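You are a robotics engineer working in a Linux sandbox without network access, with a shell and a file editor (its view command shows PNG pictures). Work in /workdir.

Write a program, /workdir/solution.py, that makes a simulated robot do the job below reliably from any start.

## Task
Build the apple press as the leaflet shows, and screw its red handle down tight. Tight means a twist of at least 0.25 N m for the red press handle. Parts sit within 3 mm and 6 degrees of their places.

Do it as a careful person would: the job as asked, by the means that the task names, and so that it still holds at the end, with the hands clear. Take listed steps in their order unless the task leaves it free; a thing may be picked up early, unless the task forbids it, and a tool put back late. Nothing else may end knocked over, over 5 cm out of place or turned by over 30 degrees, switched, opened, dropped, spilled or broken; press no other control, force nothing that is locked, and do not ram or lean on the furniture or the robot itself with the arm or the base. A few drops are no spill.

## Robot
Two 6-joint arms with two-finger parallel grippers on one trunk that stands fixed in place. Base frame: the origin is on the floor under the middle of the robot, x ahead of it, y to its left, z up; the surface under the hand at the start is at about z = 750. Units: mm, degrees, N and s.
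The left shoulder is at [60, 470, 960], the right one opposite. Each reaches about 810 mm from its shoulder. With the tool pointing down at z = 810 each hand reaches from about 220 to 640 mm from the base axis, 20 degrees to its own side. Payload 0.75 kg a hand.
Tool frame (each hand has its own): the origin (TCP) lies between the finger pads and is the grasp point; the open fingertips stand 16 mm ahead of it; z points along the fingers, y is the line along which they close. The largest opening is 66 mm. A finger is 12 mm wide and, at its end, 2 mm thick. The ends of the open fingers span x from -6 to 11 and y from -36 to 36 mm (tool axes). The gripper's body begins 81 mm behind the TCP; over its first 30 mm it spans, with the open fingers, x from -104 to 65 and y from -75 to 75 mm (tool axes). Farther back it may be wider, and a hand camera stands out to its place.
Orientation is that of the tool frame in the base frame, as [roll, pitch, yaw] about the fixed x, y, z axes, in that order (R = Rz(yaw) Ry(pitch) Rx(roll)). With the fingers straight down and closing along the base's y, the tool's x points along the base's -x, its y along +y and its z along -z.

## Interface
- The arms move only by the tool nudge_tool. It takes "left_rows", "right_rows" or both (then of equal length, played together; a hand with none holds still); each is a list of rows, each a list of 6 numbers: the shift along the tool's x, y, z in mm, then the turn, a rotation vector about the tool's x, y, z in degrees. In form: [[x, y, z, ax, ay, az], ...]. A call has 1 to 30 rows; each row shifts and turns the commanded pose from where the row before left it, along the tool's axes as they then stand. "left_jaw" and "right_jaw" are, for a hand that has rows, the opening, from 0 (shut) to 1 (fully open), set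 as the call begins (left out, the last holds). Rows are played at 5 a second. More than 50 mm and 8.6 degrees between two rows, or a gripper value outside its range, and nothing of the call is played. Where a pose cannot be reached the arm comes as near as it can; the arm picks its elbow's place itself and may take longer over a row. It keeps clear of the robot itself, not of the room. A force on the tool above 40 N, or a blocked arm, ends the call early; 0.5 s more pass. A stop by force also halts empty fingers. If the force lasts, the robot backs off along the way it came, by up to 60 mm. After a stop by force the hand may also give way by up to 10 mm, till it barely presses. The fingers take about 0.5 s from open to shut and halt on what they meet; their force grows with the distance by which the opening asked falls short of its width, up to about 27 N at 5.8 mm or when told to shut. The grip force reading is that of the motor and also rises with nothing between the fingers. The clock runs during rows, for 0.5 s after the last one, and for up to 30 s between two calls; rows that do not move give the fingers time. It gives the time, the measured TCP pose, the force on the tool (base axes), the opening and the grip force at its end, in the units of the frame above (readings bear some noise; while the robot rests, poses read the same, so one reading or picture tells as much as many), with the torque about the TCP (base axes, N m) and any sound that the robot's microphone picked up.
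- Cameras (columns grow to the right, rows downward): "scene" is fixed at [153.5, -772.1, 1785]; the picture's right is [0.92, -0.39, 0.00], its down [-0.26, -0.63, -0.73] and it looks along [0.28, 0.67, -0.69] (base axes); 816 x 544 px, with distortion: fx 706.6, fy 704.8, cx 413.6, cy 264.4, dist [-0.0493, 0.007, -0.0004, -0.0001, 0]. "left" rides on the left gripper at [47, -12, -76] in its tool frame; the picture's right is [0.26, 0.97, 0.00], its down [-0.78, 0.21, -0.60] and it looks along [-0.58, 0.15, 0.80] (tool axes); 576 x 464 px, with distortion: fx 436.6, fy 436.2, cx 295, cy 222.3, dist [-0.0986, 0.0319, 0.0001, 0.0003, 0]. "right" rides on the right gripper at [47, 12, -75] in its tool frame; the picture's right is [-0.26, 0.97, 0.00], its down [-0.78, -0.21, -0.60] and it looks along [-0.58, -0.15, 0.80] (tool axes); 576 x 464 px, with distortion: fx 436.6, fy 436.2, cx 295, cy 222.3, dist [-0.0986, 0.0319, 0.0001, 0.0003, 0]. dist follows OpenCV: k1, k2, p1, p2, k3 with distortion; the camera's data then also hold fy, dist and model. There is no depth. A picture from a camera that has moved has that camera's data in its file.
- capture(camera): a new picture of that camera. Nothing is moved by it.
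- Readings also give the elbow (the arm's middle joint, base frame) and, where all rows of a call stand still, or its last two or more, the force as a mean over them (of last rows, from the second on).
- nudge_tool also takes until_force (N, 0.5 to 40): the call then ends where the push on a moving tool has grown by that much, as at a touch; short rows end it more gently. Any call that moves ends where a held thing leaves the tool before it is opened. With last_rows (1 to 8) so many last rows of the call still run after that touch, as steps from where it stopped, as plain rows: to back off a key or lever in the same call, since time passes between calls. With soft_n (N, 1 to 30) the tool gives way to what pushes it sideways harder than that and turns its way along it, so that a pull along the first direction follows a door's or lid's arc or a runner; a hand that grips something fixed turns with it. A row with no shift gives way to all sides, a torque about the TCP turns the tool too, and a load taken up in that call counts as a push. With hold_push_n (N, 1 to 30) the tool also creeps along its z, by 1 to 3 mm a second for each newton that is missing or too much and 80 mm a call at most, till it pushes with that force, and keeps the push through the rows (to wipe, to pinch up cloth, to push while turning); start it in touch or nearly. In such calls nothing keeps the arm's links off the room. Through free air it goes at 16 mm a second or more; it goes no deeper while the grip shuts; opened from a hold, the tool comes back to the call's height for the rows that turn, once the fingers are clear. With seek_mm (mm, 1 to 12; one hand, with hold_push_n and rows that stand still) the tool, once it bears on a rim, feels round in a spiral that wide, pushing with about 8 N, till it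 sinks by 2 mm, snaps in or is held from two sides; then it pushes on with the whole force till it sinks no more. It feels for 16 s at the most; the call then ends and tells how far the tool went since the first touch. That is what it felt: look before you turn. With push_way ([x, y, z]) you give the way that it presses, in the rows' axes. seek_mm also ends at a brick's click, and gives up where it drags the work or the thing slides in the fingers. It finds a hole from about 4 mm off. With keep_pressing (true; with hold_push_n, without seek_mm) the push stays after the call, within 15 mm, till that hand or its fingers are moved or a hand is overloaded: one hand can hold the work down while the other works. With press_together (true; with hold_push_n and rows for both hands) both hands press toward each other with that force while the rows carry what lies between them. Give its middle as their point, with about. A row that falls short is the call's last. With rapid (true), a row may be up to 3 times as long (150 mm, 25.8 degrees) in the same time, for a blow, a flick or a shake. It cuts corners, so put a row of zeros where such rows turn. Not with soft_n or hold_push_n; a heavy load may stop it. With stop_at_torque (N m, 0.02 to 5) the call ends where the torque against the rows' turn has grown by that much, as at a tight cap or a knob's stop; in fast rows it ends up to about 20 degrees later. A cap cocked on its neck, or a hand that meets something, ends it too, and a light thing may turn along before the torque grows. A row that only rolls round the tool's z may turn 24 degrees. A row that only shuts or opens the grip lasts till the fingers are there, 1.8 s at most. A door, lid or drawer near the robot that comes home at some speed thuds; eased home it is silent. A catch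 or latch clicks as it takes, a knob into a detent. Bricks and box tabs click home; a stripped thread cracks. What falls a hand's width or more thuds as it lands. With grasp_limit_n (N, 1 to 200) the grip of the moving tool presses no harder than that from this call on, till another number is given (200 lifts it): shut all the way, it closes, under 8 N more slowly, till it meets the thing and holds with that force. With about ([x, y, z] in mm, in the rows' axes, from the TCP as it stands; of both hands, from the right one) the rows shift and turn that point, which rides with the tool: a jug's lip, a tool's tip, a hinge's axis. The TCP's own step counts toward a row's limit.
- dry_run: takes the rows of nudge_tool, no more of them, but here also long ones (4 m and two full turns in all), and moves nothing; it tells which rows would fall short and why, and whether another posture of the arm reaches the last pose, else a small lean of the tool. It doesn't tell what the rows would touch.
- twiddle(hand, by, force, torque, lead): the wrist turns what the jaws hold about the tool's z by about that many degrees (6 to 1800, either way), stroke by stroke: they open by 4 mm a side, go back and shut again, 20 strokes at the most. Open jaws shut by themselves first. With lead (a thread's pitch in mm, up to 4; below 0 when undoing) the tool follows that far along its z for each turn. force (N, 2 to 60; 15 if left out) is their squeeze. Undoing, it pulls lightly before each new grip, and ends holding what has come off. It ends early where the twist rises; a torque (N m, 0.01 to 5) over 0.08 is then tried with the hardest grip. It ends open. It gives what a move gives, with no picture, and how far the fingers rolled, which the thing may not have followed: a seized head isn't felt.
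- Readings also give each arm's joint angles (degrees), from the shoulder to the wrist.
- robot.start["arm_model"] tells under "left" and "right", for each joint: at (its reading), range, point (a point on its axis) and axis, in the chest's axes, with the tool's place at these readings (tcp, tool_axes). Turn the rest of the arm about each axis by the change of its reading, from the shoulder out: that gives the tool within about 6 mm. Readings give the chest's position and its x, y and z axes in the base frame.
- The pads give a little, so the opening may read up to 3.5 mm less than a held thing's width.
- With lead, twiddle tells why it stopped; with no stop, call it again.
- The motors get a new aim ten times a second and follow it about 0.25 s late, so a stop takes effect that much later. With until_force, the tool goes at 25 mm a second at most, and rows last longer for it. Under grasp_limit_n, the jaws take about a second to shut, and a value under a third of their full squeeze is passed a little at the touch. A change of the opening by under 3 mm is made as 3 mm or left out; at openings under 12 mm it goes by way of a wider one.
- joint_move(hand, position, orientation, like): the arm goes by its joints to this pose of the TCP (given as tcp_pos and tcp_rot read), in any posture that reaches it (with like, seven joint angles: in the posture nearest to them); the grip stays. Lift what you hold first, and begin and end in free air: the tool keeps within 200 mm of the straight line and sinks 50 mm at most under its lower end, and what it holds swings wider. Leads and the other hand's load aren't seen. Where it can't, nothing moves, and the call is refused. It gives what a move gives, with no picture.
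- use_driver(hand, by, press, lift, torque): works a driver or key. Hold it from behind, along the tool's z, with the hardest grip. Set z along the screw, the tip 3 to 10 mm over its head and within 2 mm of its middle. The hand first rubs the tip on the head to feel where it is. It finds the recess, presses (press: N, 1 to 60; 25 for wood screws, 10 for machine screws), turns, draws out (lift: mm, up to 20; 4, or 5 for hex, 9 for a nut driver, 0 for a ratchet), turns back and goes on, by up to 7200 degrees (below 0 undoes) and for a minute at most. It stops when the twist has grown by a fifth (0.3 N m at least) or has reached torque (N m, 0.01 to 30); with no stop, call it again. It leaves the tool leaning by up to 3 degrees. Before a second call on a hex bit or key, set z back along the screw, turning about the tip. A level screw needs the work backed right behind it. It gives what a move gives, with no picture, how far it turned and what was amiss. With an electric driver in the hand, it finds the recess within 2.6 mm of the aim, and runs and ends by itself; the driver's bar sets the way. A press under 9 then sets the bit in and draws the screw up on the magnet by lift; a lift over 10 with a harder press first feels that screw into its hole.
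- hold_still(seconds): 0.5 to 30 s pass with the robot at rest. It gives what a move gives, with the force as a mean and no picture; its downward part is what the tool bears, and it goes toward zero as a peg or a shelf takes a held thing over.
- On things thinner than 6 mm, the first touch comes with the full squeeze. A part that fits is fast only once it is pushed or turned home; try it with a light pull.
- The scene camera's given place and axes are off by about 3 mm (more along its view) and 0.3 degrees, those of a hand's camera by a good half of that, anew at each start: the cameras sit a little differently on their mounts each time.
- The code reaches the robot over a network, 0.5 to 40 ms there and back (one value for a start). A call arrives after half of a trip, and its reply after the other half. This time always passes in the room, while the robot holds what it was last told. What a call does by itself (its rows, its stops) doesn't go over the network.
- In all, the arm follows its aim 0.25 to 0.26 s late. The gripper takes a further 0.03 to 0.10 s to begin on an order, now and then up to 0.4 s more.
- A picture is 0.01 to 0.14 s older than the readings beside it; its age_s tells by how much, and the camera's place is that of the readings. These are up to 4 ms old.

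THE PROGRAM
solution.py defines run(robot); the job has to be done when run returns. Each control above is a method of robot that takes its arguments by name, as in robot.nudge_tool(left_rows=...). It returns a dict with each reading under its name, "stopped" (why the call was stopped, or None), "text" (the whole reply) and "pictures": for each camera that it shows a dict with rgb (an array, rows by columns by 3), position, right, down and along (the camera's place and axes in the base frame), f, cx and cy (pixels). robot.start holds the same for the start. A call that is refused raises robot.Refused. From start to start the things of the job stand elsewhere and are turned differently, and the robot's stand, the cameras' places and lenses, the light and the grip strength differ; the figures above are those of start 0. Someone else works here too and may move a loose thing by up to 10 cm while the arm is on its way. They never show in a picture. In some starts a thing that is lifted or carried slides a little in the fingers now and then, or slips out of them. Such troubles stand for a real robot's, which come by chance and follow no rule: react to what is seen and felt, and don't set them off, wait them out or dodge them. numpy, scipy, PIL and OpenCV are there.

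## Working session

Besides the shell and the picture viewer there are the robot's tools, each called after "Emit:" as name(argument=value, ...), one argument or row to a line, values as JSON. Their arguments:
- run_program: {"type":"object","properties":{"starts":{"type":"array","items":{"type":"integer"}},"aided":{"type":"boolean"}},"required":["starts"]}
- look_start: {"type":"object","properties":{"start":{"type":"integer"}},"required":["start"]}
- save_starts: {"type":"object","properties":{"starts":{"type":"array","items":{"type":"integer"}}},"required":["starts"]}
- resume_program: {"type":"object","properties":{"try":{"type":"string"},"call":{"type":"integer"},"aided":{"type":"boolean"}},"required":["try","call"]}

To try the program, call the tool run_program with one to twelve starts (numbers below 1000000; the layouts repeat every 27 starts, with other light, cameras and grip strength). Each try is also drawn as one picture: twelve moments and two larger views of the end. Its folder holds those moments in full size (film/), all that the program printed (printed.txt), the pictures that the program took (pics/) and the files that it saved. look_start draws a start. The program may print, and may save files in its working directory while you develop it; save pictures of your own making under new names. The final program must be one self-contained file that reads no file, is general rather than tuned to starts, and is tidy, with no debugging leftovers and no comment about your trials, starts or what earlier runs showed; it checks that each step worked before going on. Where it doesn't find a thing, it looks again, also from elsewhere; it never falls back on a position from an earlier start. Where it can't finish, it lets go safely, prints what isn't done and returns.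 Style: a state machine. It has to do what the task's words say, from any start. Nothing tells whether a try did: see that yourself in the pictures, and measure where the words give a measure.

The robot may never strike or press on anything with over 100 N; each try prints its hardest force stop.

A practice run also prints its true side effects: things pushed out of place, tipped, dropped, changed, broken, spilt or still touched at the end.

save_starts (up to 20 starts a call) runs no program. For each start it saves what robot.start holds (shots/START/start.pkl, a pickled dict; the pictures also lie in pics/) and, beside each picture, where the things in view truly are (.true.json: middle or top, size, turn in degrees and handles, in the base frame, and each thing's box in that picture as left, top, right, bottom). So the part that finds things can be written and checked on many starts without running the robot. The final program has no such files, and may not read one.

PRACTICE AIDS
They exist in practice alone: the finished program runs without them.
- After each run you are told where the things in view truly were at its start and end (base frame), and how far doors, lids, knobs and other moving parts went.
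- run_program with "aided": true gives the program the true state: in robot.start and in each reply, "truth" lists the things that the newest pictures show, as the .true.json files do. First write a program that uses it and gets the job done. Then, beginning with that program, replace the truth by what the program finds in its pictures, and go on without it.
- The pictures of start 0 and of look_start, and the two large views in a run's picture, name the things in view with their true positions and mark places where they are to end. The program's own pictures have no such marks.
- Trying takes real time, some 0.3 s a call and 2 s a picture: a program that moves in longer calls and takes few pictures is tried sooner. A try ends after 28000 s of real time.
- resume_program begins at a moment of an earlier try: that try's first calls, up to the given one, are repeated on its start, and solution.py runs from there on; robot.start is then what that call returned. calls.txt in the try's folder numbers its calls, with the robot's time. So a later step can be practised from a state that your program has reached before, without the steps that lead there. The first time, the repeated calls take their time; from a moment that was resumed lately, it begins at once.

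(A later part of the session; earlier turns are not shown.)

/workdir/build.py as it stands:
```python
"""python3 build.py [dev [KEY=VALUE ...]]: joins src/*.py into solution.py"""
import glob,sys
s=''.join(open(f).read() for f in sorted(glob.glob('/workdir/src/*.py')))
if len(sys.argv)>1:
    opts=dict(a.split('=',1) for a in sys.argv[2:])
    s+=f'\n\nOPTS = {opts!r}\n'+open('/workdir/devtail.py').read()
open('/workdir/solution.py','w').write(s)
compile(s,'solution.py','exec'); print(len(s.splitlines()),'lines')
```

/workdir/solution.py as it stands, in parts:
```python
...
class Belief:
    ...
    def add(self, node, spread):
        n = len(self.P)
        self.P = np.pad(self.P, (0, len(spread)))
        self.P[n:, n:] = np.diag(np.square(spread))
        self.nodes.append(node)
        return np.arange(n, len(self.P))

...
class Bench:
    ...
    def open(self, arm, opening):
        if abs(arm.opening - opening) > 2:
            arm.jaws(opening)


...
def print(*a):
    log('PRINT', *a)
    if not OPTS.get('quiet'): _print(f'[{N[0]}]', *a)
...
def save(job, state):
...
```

```bash
cd /workdir && cat src/j_job.py
```

```text
# ---------------------------------------------------------------- the job

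IN_HAND = (1.4, 0.4, 1.6, 0.7, 2.5, 0.7)
SLID = (5.0, 0.5, 6.0, 0.5, 10.0, 0.5)
TRIES, STROKES = 24, 24
PUSHES = {'washer': 0.0, 'handle': 6.0}
# Heights over their places under which a stave is safely in its slot, and the handle on its thread.
CAUGHT = {'stave': 9.0, 'handle': 1.1}
OVER_BAR, SHORT, STROKE_END, TWIST = 42.0, 30.0, 120.0, 0.62


class Job:
    """A state machine: each state is a method that does one step, checks it and gives the next state."""

    def __init__(self, robot):
        self.bench = Bench(robot)
        self.finder, self.planner = Finder(self.bench), Planner(self.bench)
        self.part = self.move = self.tour = None
        self.tries, self.views = 0, []
        self.strokes, self.tight = 0, False

    def run(self, state):
        while state:
            try:
                state = state()
            except Exception as trouble:
                print(f'{state.__name__}: {trouble}')
                self.tries += 1
                state = self.recover if self.tries < TRIES else self.give_up if self.tries < TRIES + 4 else None
        undone = [part.name for part in self.bench.parts if not part.seated]
        if undone:
            print('Not in place: ' + ', '.join(undone) + '.')
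        print('The press is built and its handle is tight.' if self.tight else 'The handle is not screwed tight.')

    # ------------------------------------------------------------ getting to know the table

    def survey(self):
        bench, finder = self.bench, self.finder
        fixed = [bench.stand, bench.mat, bench.rack]
        for picture, camera in finder.tour():
            for thing in fixed + bench.parts:
                if thing.T is None and thing.name != 'stave':
                    finder.spot(picture, camera, thing, finder.area(), 0.95 if camera is bench.scene else 1.2)
            if all(thing.T is not None for thing in fixed):
                return self.calibrate
        raise Trouble('the stand, the mat or the rack is not found')

    def calibrate(self):
        """Each hand looks at the fixed things from several sides, which shows its joints' errors."""
        bench = self.bench
        for arm in bench.arms:
            earlier = []
            for mark in (bench.stand, bench.rack) * 2 + (bench.stand,):
                if bench.view(arm, mark, (240, 300, 370), earlier):
                    bench.look(arm.camera)
                    earlier.append(arm.q)
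        return self.choose

    # ------------------------------------------------------------ one part after the other

    def choose(self):
        waiting = [part for part in self.bench.parts if not part.seated]
        self.move, self.tour, self.tries = None, None, 0
        self.views, self.planner.shunned, self.finder.dismissed = [], [], []
        if not waiting:
            return self.screw
        self.part = waiting[0]
        return self.plan if self.part.name == 'stave' else self.inspect if self.part.T is not None else self.search

    def berths(self):
        """The places into which the part may have fallen by itself."""
        return self.planner.seats(self.part) + self.planner.holes(self.part) * (self.part.name == 'stave')

    def book(self, place):
        """Notes that the part is in a place, and gives the next state."""
        if self.part.name == 'stave' and place.parent is not self.bench.mat:
            self.part.put(place.parent, place.T, IN_SLOT)
        self.part.seated = place.final
        return self.choose if place.final else self.plan

    def inspect(self):
        """A close look at the part, to see how it lies and what lies by it."""
        bench, finder, part = self.bench, self.finder, self.part
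        at = part.pose()[:3, 3]
        near = 140 + 1.1 * part.kind.shape.radius + np.array([0, 35])
        ways = itertools.product((near, near + 90), (bench.nearer(at), bench.other(bench.nearer(at))))
        arm = next((arm for distances, arm in ways if bench.view(arm, part, distances, self.views)), None)
        if arm:
            self.views.append(arm.q)
            picture = bench.look(arm.camera)
            finder.review(picture, arm.camera, at, part)
            sure = (part.parent is not bench.top and finder.confirm(picture, arm.camera, part)
                    or part.name != 'stave' and finder.spot(picture, arm.camera, part, finder.area(at)))
            if sure or finder.retrieve(picture, arm.camera, part, finder.area(at), self.berths()):
                if part is bench.hoop:
                    finder.tell_faces(picture, arm.camera, part)
                if part is bench.pan and len(self.views) < 5 and not finder.shows_spout(picture, arm.camera, part):
                    return self.inspect
                return self.found if sure or len(self.views) > 1 else self.inspect
        part.lose()
        return self.search

    def found(self):
        return next((self.book(berth) for berth in self.berths() if berth.holds(self.part)), self.plan)

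    def search(self):
        """Looks on for a part whose place is not known; a stave that is not found soon is left till the last."""
        finder, part = self.finder, self.part
        self.spend()
        self.tour, self.views = self.tour or finder.tour(part.near), []
        for looks, (picture, camera) in enumerate(self.tour):
            if (finder.retrieve(picture, camera, part, finder.area(finder.focus(camera), 220), self.berths())
                    or part.name != 'stave' and finder.spot(picture, camera, part, finder.area(), 1.05)):
                return self.inspect
            if looks > 5 and self.likes():
                return self.plan
        self.tour, finder.dismissed = None, []
        raise Trouble(f'the {part.name} is not found')

    def spend(self):
        """Counts a try at the present part."""
        self.tries += 1
        if self.tries >= TRIES:
            raise Trouble(f'too many tries at the {self.part.name}')

    def likes(self):
        """The parts of the present kind that wait in a known place."""
        return [part for part in self.bench.parts if part.name == self.part.name and not part.seated and part.T is not None]

    def plan(self):
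        """Chooses the next move; a stave that lies about comes before those in the rack."""
        self.spend()
        racked = [part for part in self.likes() if part.parent is self.bench.rack]
        groups = [[part] for part in self.likes() if part not in racked] + [racked] * bool(racked)
        if not groups:
            return self.search
        self.move = next(filter(None, (self.planner.plan(parts) for parts in groups)), None)
        if self.move is None:
            self.part = groups[0][0]
            if self.part.parent is self.bench.mat and 8 < self.tries < 12:
                self.finder.dismiss(self.part)
            raise Trouble(f'no way to take the {self.part.name} to its place')
        self.part, self.views, self.tour = self.move.part, [], None
        return self.approach

    def approach(self):
        """Takes the hand over the part for a last look at it."""
        bench, finder, move = self.bench, self.finder, self.move
        arm, part = move.arm, move.part
        at = part.pose()[:3, 3]
        hover = joints_like(arm.side, part.pose() @ move.grasp @ shift(z=-BACK_OFF), move.pick_posture)
        wide = bench.clearance(arm, hover[None], bench.obstacles(), WIDEST)[0] > 8
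        way = np.linspace(move.pick_posture, move.place_posture, 6)
        bench.visit(arm, hover, WIDEST if wide else move.opening, way)
        picture = bench.look(arm.camera)
        if not bench.measure(picture, arm.camera, part).good:
            raise Trouble(f'the {part.name} is not where it was')
        return self.plan if finder.review(picture, arm.camera, at, part) else self.grasp

    def take(self, opening):
        """Goes in with the jaws this wide, and shuts them on the part."""
        move = self.move
        arm, part = move.arm, move.part
        tool = part.pose() @ move.grasp
        self.bench.open(arm, opening)
        arm.settle(tool @ shift(z=-BACK_OFF), tool @ shift(z=-22), within=2.5)
        arm.settle(tool, within=1.3)
        arm.jaws(0)
        if not move.width - 4.5 < arm.opening < move.width + 3 or arm.opening < 0.6:
            arm.jaws(opening)
            raise Trouble(f'the fingers missed the {part.name}')
        part.put(arm, inv(move.grasp), self.play(IN_HAND), move.grasp)
        arm.held, move.width = part, arm.opening
        return tool

    def grasp(self):
        """Takes the part and lifts it; from under the pan or its spout it is first drawn out."""
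        way = self.bench.way_out(self.part, LIFT)
        tool = pose(way) @ self.take(self.move.opening)
        self.shift_held(*[tool] * bool(way.any()), shift(z=LIFT) @ tool)
        return self.carry

    def play(self, spread):
        """How loosely a part sits in the fingers: the farther off its middle it is held, the more it droops."""
        droop = 0.08 * abs(inv(self.move.grasp)[1, 3]) + 1.0 * (self.part.name != 'stave')
        return np.add(spread, (0, 0, 0, droop, droop / 3, droop / 3))

    def tool(self, height, offset=np.eye(4)):
        """The tool's pose that puts the held part this high over its place."""
        return self.move.place.pose() @ shift(z=height) @ offset @ self.move.place.rest @ inv(self.part.T)

    def hover(self, height, within):
        self.move.arm.settle(self.tool(height), within=within, point=self.part.T[:3, 3])

    def height(self):
        return self.move.place.offset(self.part)[2, 3]

    def perches(self):
        """Whether the part is the washer or the handle, on its way onto the spindle's tip."""
        return self.part in (self.bench.washer, self.bench.handle) and self.move.place.final

    def reached(self, height, leeway=4.0):
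        """Whether the part is down at a height; where it is to be let go, also whether its place has caught it."""
        limit = height + leeway
        if self.move.place.final and height <= self.move.drop:
            limit = min(limit, CAUGHT.get(self.part.name, limit) + 0.15 * self.tries)
        return self.height() < limit

    def holding(self):
        return self.move.arm.opening > max(0.5 * self.move.width, self.move.width - 5)

    def shift_held(self, *targets, **options):
        stopped = self.move.arm.glide(*targets, step=7, **options)
        if not self.holding():
            raise Trouble(f'the {self.part.name} has left the fingers')
        if stopped:
            raise Trouble(f'the {self.part.name} has met something')

    def postures(self, *heights):
        return [joints_like(self.move.arm.side, self.tool(height), self.move.place_posture) for height in heights]

    def carry(self):
        """Takes the part over its place."""
        over, down = self.postures(self.move.place.rise, self.move.drop)
        self.bench.travel(self.move.arm, over, [down])
        if not self.holding():
            raise Trouble(f'the {self.part.name} has left the fingers')
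        return self.post

    def post(self):
        """Takes the other hand to where it can watch the part go down."""
        bench, arm, place = self.bench, self.move.arm, self.move.place
        heights = (place.rise, place.gates[-1] + 8, self.move.drop)
        postures = self.postures(*heights)
        cases = [(self.part, place.pose() @ shift(z=height) @ place.rest, arm.bodies(q))
                 for height, q in zip(heights[:2], postures)]
        cases.append((place.parent, place.parent.pose(), arm.bodies(postures[0])))
        leaving = joints_like(arm.side, self.tool(0) @ shift(z=-BACK_OFF), postures[2])
        q = bench.viewpoint(bench.other(arm), cases[:2 + (place.parent is not bench.mat)], (200, 250, 310, 380),
                            arm.bodies(postures[2]) + arm.bodies(leaving, WIDEST), self.views)
        if q is None:
            raise Trouble(f'no view of the held {self.part.name}')
        self.views.append(q)
        bench.visit(bench.other(arm), q)
        return self.lower if self.move.stalls else self.align

    def watch(self):
        """Measures the held part with the other hand's camera and, if that is not enough, with the hand's own.

        Gives the other hand's picture, or None if the part is not seen.
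        """
        bench, part, arm = self.bench, self.part, self.move.arm
        pictures, seen = [], 0
        for camera in [bench.other(arm).camera] + [arm.camera] * int(arm.opening > 15):
            if seen < 65 or self.perches():
                pictures.append(bench.look(camera))
                fit = bench.track(pictures[-1], camera, part, self.play(SLID), inv(part.T), 24)
                seen += fit.count * fit.good
        return pictures[0] if seen else None

    def align(self):
        """Sees how the part sits in the fingers, and that its place is still free."""
        bench, move = self.bench, self.move
        picture = self.watch()
        if picture is None and (move.place.final or len(self.views) < 2):
            raise Trouble(f'the held {self.part.name} is not seen')
        slid = twist(self.part.T @ move.grasp)
        crowded = picture and not move.place.final and self.finder.review(picture, bench.other(move.arm).camera,
                                                                          move.place.pose()[:3, 3], self.part)
        if crowded or norm(slid[:3]) > 5 or norm(slid[3:]) > 8:
            return self.redirect
        self.hover(move.place.rise, 2.0)
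        return self.lower

    def redirect(self):
        """Finds the way on for the part as it now sits in the fingers: as before or, after many tries, aside."""
        place = self.move.place
        self.spend()
        again = [place] * (len(self.views) < 4 and self.planner.free(self.part, place))
        onward = self.planner.onward(self.move, again) or self.planner.aside(self.move)
        if onward is None:
            raise Trouble(f'no place for the held {self.part.name}')
        if onward.place.final != place.final:
            self.views = []
        self.move = onward
        return self.carry

    def sink(self, height, push=0.0):
        """Lowers the part in stages, the first a short one; False where the hand is held up."""
        for stage in np.r_[np.arange(self.height() - 12, height + 9, -30), height]:
            for _ in range(2):
                self.shift_held(self.tool(stage), push=push * (stage == height), free=stage > self.move.drop)
                if self.reached(stage):
                    break
            else:
                return False
        return True

    def wiggle(self, height):
        """Works the part about a little under a light push; True once it has gone down."""
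        for reach in (1.5, 3.0):
            level = self.height() - 5
            offsets = [small(reach * np.r_[c, s, 0, s / 2, -c / 2, 2 * c * s]) for c, s, _ in circle(1, 0, 8)]
            self.shift_held(*[self.tool(level, offset) for offset in offsets], free=False)
            if self.height() < level + 2 and self.sink(height, 3):
                return True
        return False

    def lower(self):
        """One leg down: lines the part up at a gate, and lowers it to the next or into its place."""
        move, height = self.move, self.height()
        gates = [gate for gate in move.place.gates if gate < height + 22]
        if not gates or move.stalls and gates[0] < height:
            gates.insert(0, height + 5)
        goal = gates[1] + 6 if gates[1:] else move.drop
        if move.stalls:
            self.shift_held(shift(z=gates[0] - height) @ move.arm.pose(), free=False)
            self.watch()
        self.hover(gates[0], 0.9)
        down = self.sink(goal, 0 if gates[1:] else PUSHES.get(self.part.name, 3)) or self.wiggle(goal)
        may_pivot = norm(move.grasp[:2, 3]) > 30 and move.place.final
        if (gates[1:] or may_pivot or self.perches() or not down) and self.watch():
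            leeway = 4 + 4 * len(gates[1:]) if move.place.final else 10
            down = self.reached(goal, leeway) and tilt_of(move.place.offset(self.part)) < 6
        elif self.perches():
            raise Trouble(f'the {self.part.name} is not seen on the spindle')
        if not down:
            raise Trouble(f'the {self.part.name} is held up {self.height():.0f} mm over its place')
        move.stalls = 0
        return self.lower if gates[1:] else self.release

    def release(self):
        """Lets go and draws back. The hand first eases off, unless that could lift the part off the spindle's tip."""
        move, arm = self.move, self.move.arm
        if not self.perches():
            arm.glide(arm.pose(), free=False)
        arm.jaws(release_opening(move.width + 1 + 12 * self.perches()))
        arm.held = None
        self.part.put(move.place.parent, move.place.T @ move.place.rest, (0.8, 0.8, 3, 1.2, 1.2, 2))
        arm.glide(arm.pose() @ shift(z=-BACK_OFF), step=6)
        return self.check

    def check(self):
        """Looks whether the part is in its place; from elsewhere too, if it does not seem so."""
        bench, part, place = self.bench, self.part, self.move.place
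        arm, self.views = bench.other(self.move.arm), []
        for attempt in range(3):
            if attempt:
                part.put(place.parent, place.T, (1, 1, 5, 3, 3, 3))
                bench.park(bench.other(arm))
                bench.view(arm, part, (200, 250, 310), self.views)
            self.views.append(arm.q)
            good = bench.track(bench.look(arm.camera), arm.camera, part, COCKED).good
            if good and place.holds(part):
                return self.book(place)
            if not place.final:
                return self.inspect
            arm = bench.other(arm) if attempt else arm
        off = place.offset(part)
        if good and norm(off[:2, 3]) < 6 and self.tries < TRIES / 2:
            return self.reseat
        if good and norm(off[:3, 3]) < 6:
            return self.book(place)
        raise Trouble(f'the {part.name} is not in its place')

    def reseat(self):
        """Takes hold of a part that has not gone all the way down, to work it home."""
        move = self.move
        self.spend()
        opening = release_opening(move.width + 3)
        hover = self.part.pose() @ move.grasp @ shift(z=-BACK_OFF)
        self.bench.visit(move.arm, joints_like(move.arm.side, hover, move.place_posture), opening)
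        self.take(opening)
        self.views, move.stalls = [], 1
        return self.post

    # ------------------------------------------------------------ the handle

    def fork(self):
        """The tool's pose, unrolled, with its open fingers astride the handle; it leans only as far as it must."""
        left = self.bench.left
        at = apply(self.bench.handle.pose(), (0, 0, BAR))
        out = at - SHOULDERS['left']
        for lean in range(0, 31, 2):
            F = pose(at) @ turn('z', np.arctan2(out[1], out[0]) / RAD) @ turn('y', 180 - lean)
            F = F @ shift(z=35 * np.sin(lean * RAD) - 2)
            if left.slack(joints_for('left', np.array([F, F @ shift(z=-OVER_BAR)]), False)).min() > 14 - lean / 3:
                return F
        raise Trouble('the handle is out of reach')

    def astride(self, F):
        """The roll at which the fingers can go down on both sides of the bar, a little short of it."""
        x, y, _ = self.bench.handle.pose()[:3, 0] @ F[:3, :3]
        return wrap(np.arctan2(y, x) / RAD + 60 - SHORT - STROKE_END + 160, 180) + STROKE_END - 160

    def rolled(self, F):
        return yaw_of(inv(F) @ self.bench.left.pose())

    def gap(self):
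        """Looks at the handle; gives its height over the washer."""
        bench = self.bench
        if not any([self.finder.confirm(bench.look(arm.camera), arm.camera, bench.handle) for arm in bench.arms]):
            raise Trouble('the handle is not seen on the spindle')
        return (inv(bench.stand.pose()) @ bench.handle.pose())[2, 3] - SCREWED

    def screw(self):
        """Takes the open hand over the handle."""
        bench = self.bench
        F = self.fork()
        bench.visit(bench.left, joints_for('left', F @ turn('z', self.astride(F)) @ shift(z=-OVER_BAR), False))
        return self.stroke

    def stroke(self):
        """Half a turn: the fingers go down astride the bar and push it round; near the end, step by step."""
        bench, arm, handle = self.bench, self.bench.left, self.bench.handle
        gap, F = self.gap(), self.fork()
        self.strokes += 1
        if self.strokes > STROKES:
            self.tries = TRIES
            raise Trouble('the handle does not go down')
        start = at = self.rolled(F) + wrap(self.astride(F) - self.rolled(F), 180)
        arm.settle(F @ turn('z', at) @ shift(z=-OVER_BAR), F @ turn('z', at), within=2)
        borne = 0.0
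        while at < STROKE_END and borne < TWIST:
            step = 3 if borne > 0.2 else 12 if gap < 1.8 else 360
            at, before = min(at + step, STROKE_END), at
            borne = arm.roll(F, before, at, stop_at_torque=1.5 * TWIST)
        at = self.rolled(F)
        turned = max(0, at - start - SHORT)
        T = inv(bench.stand.pose()) @ handle.pose()
        T = shift(z=T[2, 3] - PITCH * turned / 360) @ turn('z', yaw_of(T) - turned)
        handle.put(bench.stand, T, (0.3, 0.3, 0.6, 1, 1, 8))
        arm.glide(F @ turn('z', at - SHORT), F @ turn('z', at - SHORT) @ shift(z=-OVER_BAR))
        if borne >= TWIST:
            return self.finish
        F = self.fork()
        arm.roll(F @ shift(z=-OVER_BAR), at - SHORT, self.astride(F))
        return self.stroke

    def finish(self):
        gap = self.gap()
        if gap > 2.5:
            raise Trouble(f'the handle is stiff {gap:.0f} mm over the washer')
        self.tight = True
        return self.withdraw

    def withdraw(self):
        for arm in self.bench.arms:
            self.bench.park(arm)
        return None

    # ------------------------------------------------------------ when a step has not worked

    def back_off(self, arm):
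        """Draws an empty hand back along its fingers, if it is close to something."""
        if self.bench.clearance(arm, arm.q[None], self.bench.obstacles())[0] < 10:
            arm.glide(arm.pose() @ shift(z=-BACK_OFF), step=6)

    def recover(self):
        """Gets the hands free, and goes on from what is known now."""
        bench, part = self.bench, self.part
        if self.tight:
            return self.withdraw
        if part is None:
            return self.survey
        if self.move and self.move.arm.held:
            return self.persist
        self.views = []
        if self.move:
            self.planner.shunned.append(self.move.pick_posture)
        for arm in bench.arms:
            self.back_off(arm)
        if part.seated:
            part.loosen((0, 0, 1, 0, 0, 30))
            return self.screw
        return self.inspect if part.T is not None else self.search

    def persist(self):
        """Goes on after a trouble with the part in hand: by where it is, and by whether it is still held."""
        move, part = self.move, self.part
        arm, place = move.arm, move.place
        arm.jaws(0)
        off, height = place.offset(part), self.height()
        in_line = norm(off[:2, 3]) < 10 and height < place.gates[0] + 6
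        if not self.holding():
            if in_line and height < move.drop + 6:
                return self.release
            arm.held, self.views, self.tour = None, [], None
            part.lose()
            arm.glide(arm.pose() @ shift(z=-BACK_OFF), step=6)
            return self.search
        part.loosen(self.play(IN_HAND), inv(part.T))
        if in_line:
            move.stalls += 1
            if move.stalls < 3:
                return self.lower
            if part.name != 'stave' and not self.perches() and height < place.gates[0] - 12:
                return self.release
            self.shift_held(shift(z=place.rise - height) @ arm.pose())
        return self.redirect

    def give_up(self):
        """Puts down what is held, as low over a free place as can be, and withdraws."""
        move = self.move
        if move and move.arm.held and self.holding():
            self.move = self.planner.aside(move) or move
            self.carry()
            self.sink(self.move.drop)
            self.release()
        for arm in self.bench.arms:
            self.back_off(arm)
        return self.withdraw
```

```bash
cd /workdir && python3 - <<'E'
from PIL import Image
import glob
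fs=sorted(glob.glob('runs/034_*/film.png'))
W=Image.new('RGB',(4*480,3*330))
for i,f in enumerate(fs):
    im=Image.open(f)
    W.paste(im.crop((0,560,640,1000)).resize((480,330)),((i%4)*480,(i//4)*330))
W.save('v/ends034.png')
E
python3 build.py && cmp solution.py bak/final_b.py; python3 -m pyflakes solution.py 2>&1 | head; awk 'length>124' solution.py | wc -l
python3 - <<'E'
import re,ast,collections
s=open('/workdir/solution.py').read()
t=ast.parse(s)
words=collections.Counter(re.findall(r'[A-Za-z_]\w*',s))
names=set()
for n in ast.walk(t):
    if isinstance(n,(ast.FunctionDef,ast.ClassDef)): names.add(n.name)
    if isinstance(n,ast.Name) and isinstance(n.ctx,ast.Store): names.add(n.id)
    if isinstance(n,ast.Attribute) and isinstance(n.ctx,ast.Store): names.add(n.attr)
    if isinstance(n,ast.arg): names.add(n.arg)
print([n for n in names if words[n]<2])
E
grep -nE "open\(|pickle|truth|import |print\(" solution.py; grep -nE "^\s*#|  # " solution.py | cut -c1-150
```

```text
2591 lines
python3.13: No module named pyflakes
0
['__len__']
2:import itertools
3:from collections import namedtuple
5:import cv2
6:import numpy as np
7:from numpy.linalg import inv, norm
8:from scipy.sparse import csr_matrix
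9:from scipy.sparse.csgraph import dijkstra
10:from scipy.spatial import ConvexHull, cKDTree
11:from scipy.spatial.transform import Rotation
1552:        self.open(arm, min(opening, arm.opening))
1554:        self.open(arm, opening)
1556:    def open(self, arm, opening):
2101:                print(f'{state.__name__}: {trouble}')
2106:            print('Not in place: ' + ', '.join(undone) + '.')
2107:        print('The press is built and its handle is tight.' if self.tight else 'The handle is not screwed tight.')
2239:        self.bench.open(arm, opening)
13:# ---------------------------------------------------------------- poses (4 x 4, mm and degrees)
105:# ---------------------------------------------------------------- shapes
236:# ---------------------------------------------------------------- the kit (z = 0 under each part)
309:# A way to hold a part: the tool's pose in the part's frame, the width between the fingers,
310:# how good it is, and how high over its place the part has to be let go: where the fingers find
311:# no room lower down, or where a part that is held by its rim would wedge on the collar.
384:# Colours are ranges of log(red / green) and log(green / blue).
417:# ---------------------------------------------------------------- fitting shapes to pictures
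723:# ---------------------------------------------------------------- how the arms are built
836:# ---------------------------------------------------------------- what is known of the world
921:# ---------------------------------------------------------------- moving an arm
1157:# ---------------------------------------------------------------- the bench: looking and keeping clear
1204:    # ------------------------------------------------------------ looking
1307:    # ------------------------------------------------------------ keeping clear
1484:    # ------------------------------------------------------------ where to look from
1561:# ---------------------------------------------------------------- finding things
1807:# ---------------------------------------------------------------- choosing grasps
2075:# ---------------------------------------------------------------- the job
2081:# Heights over their places under which a stave is safely in its slot, and the handle on its thread.
2109:    # ------------------------------------------------------------ getting to know the table
2133:    # ------------------------------------------------------------ one part after the other
2451:    # ------------------------------------------------------------ the handle
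2526:    # ------------------------------------------------------------ when a step has not worked
```

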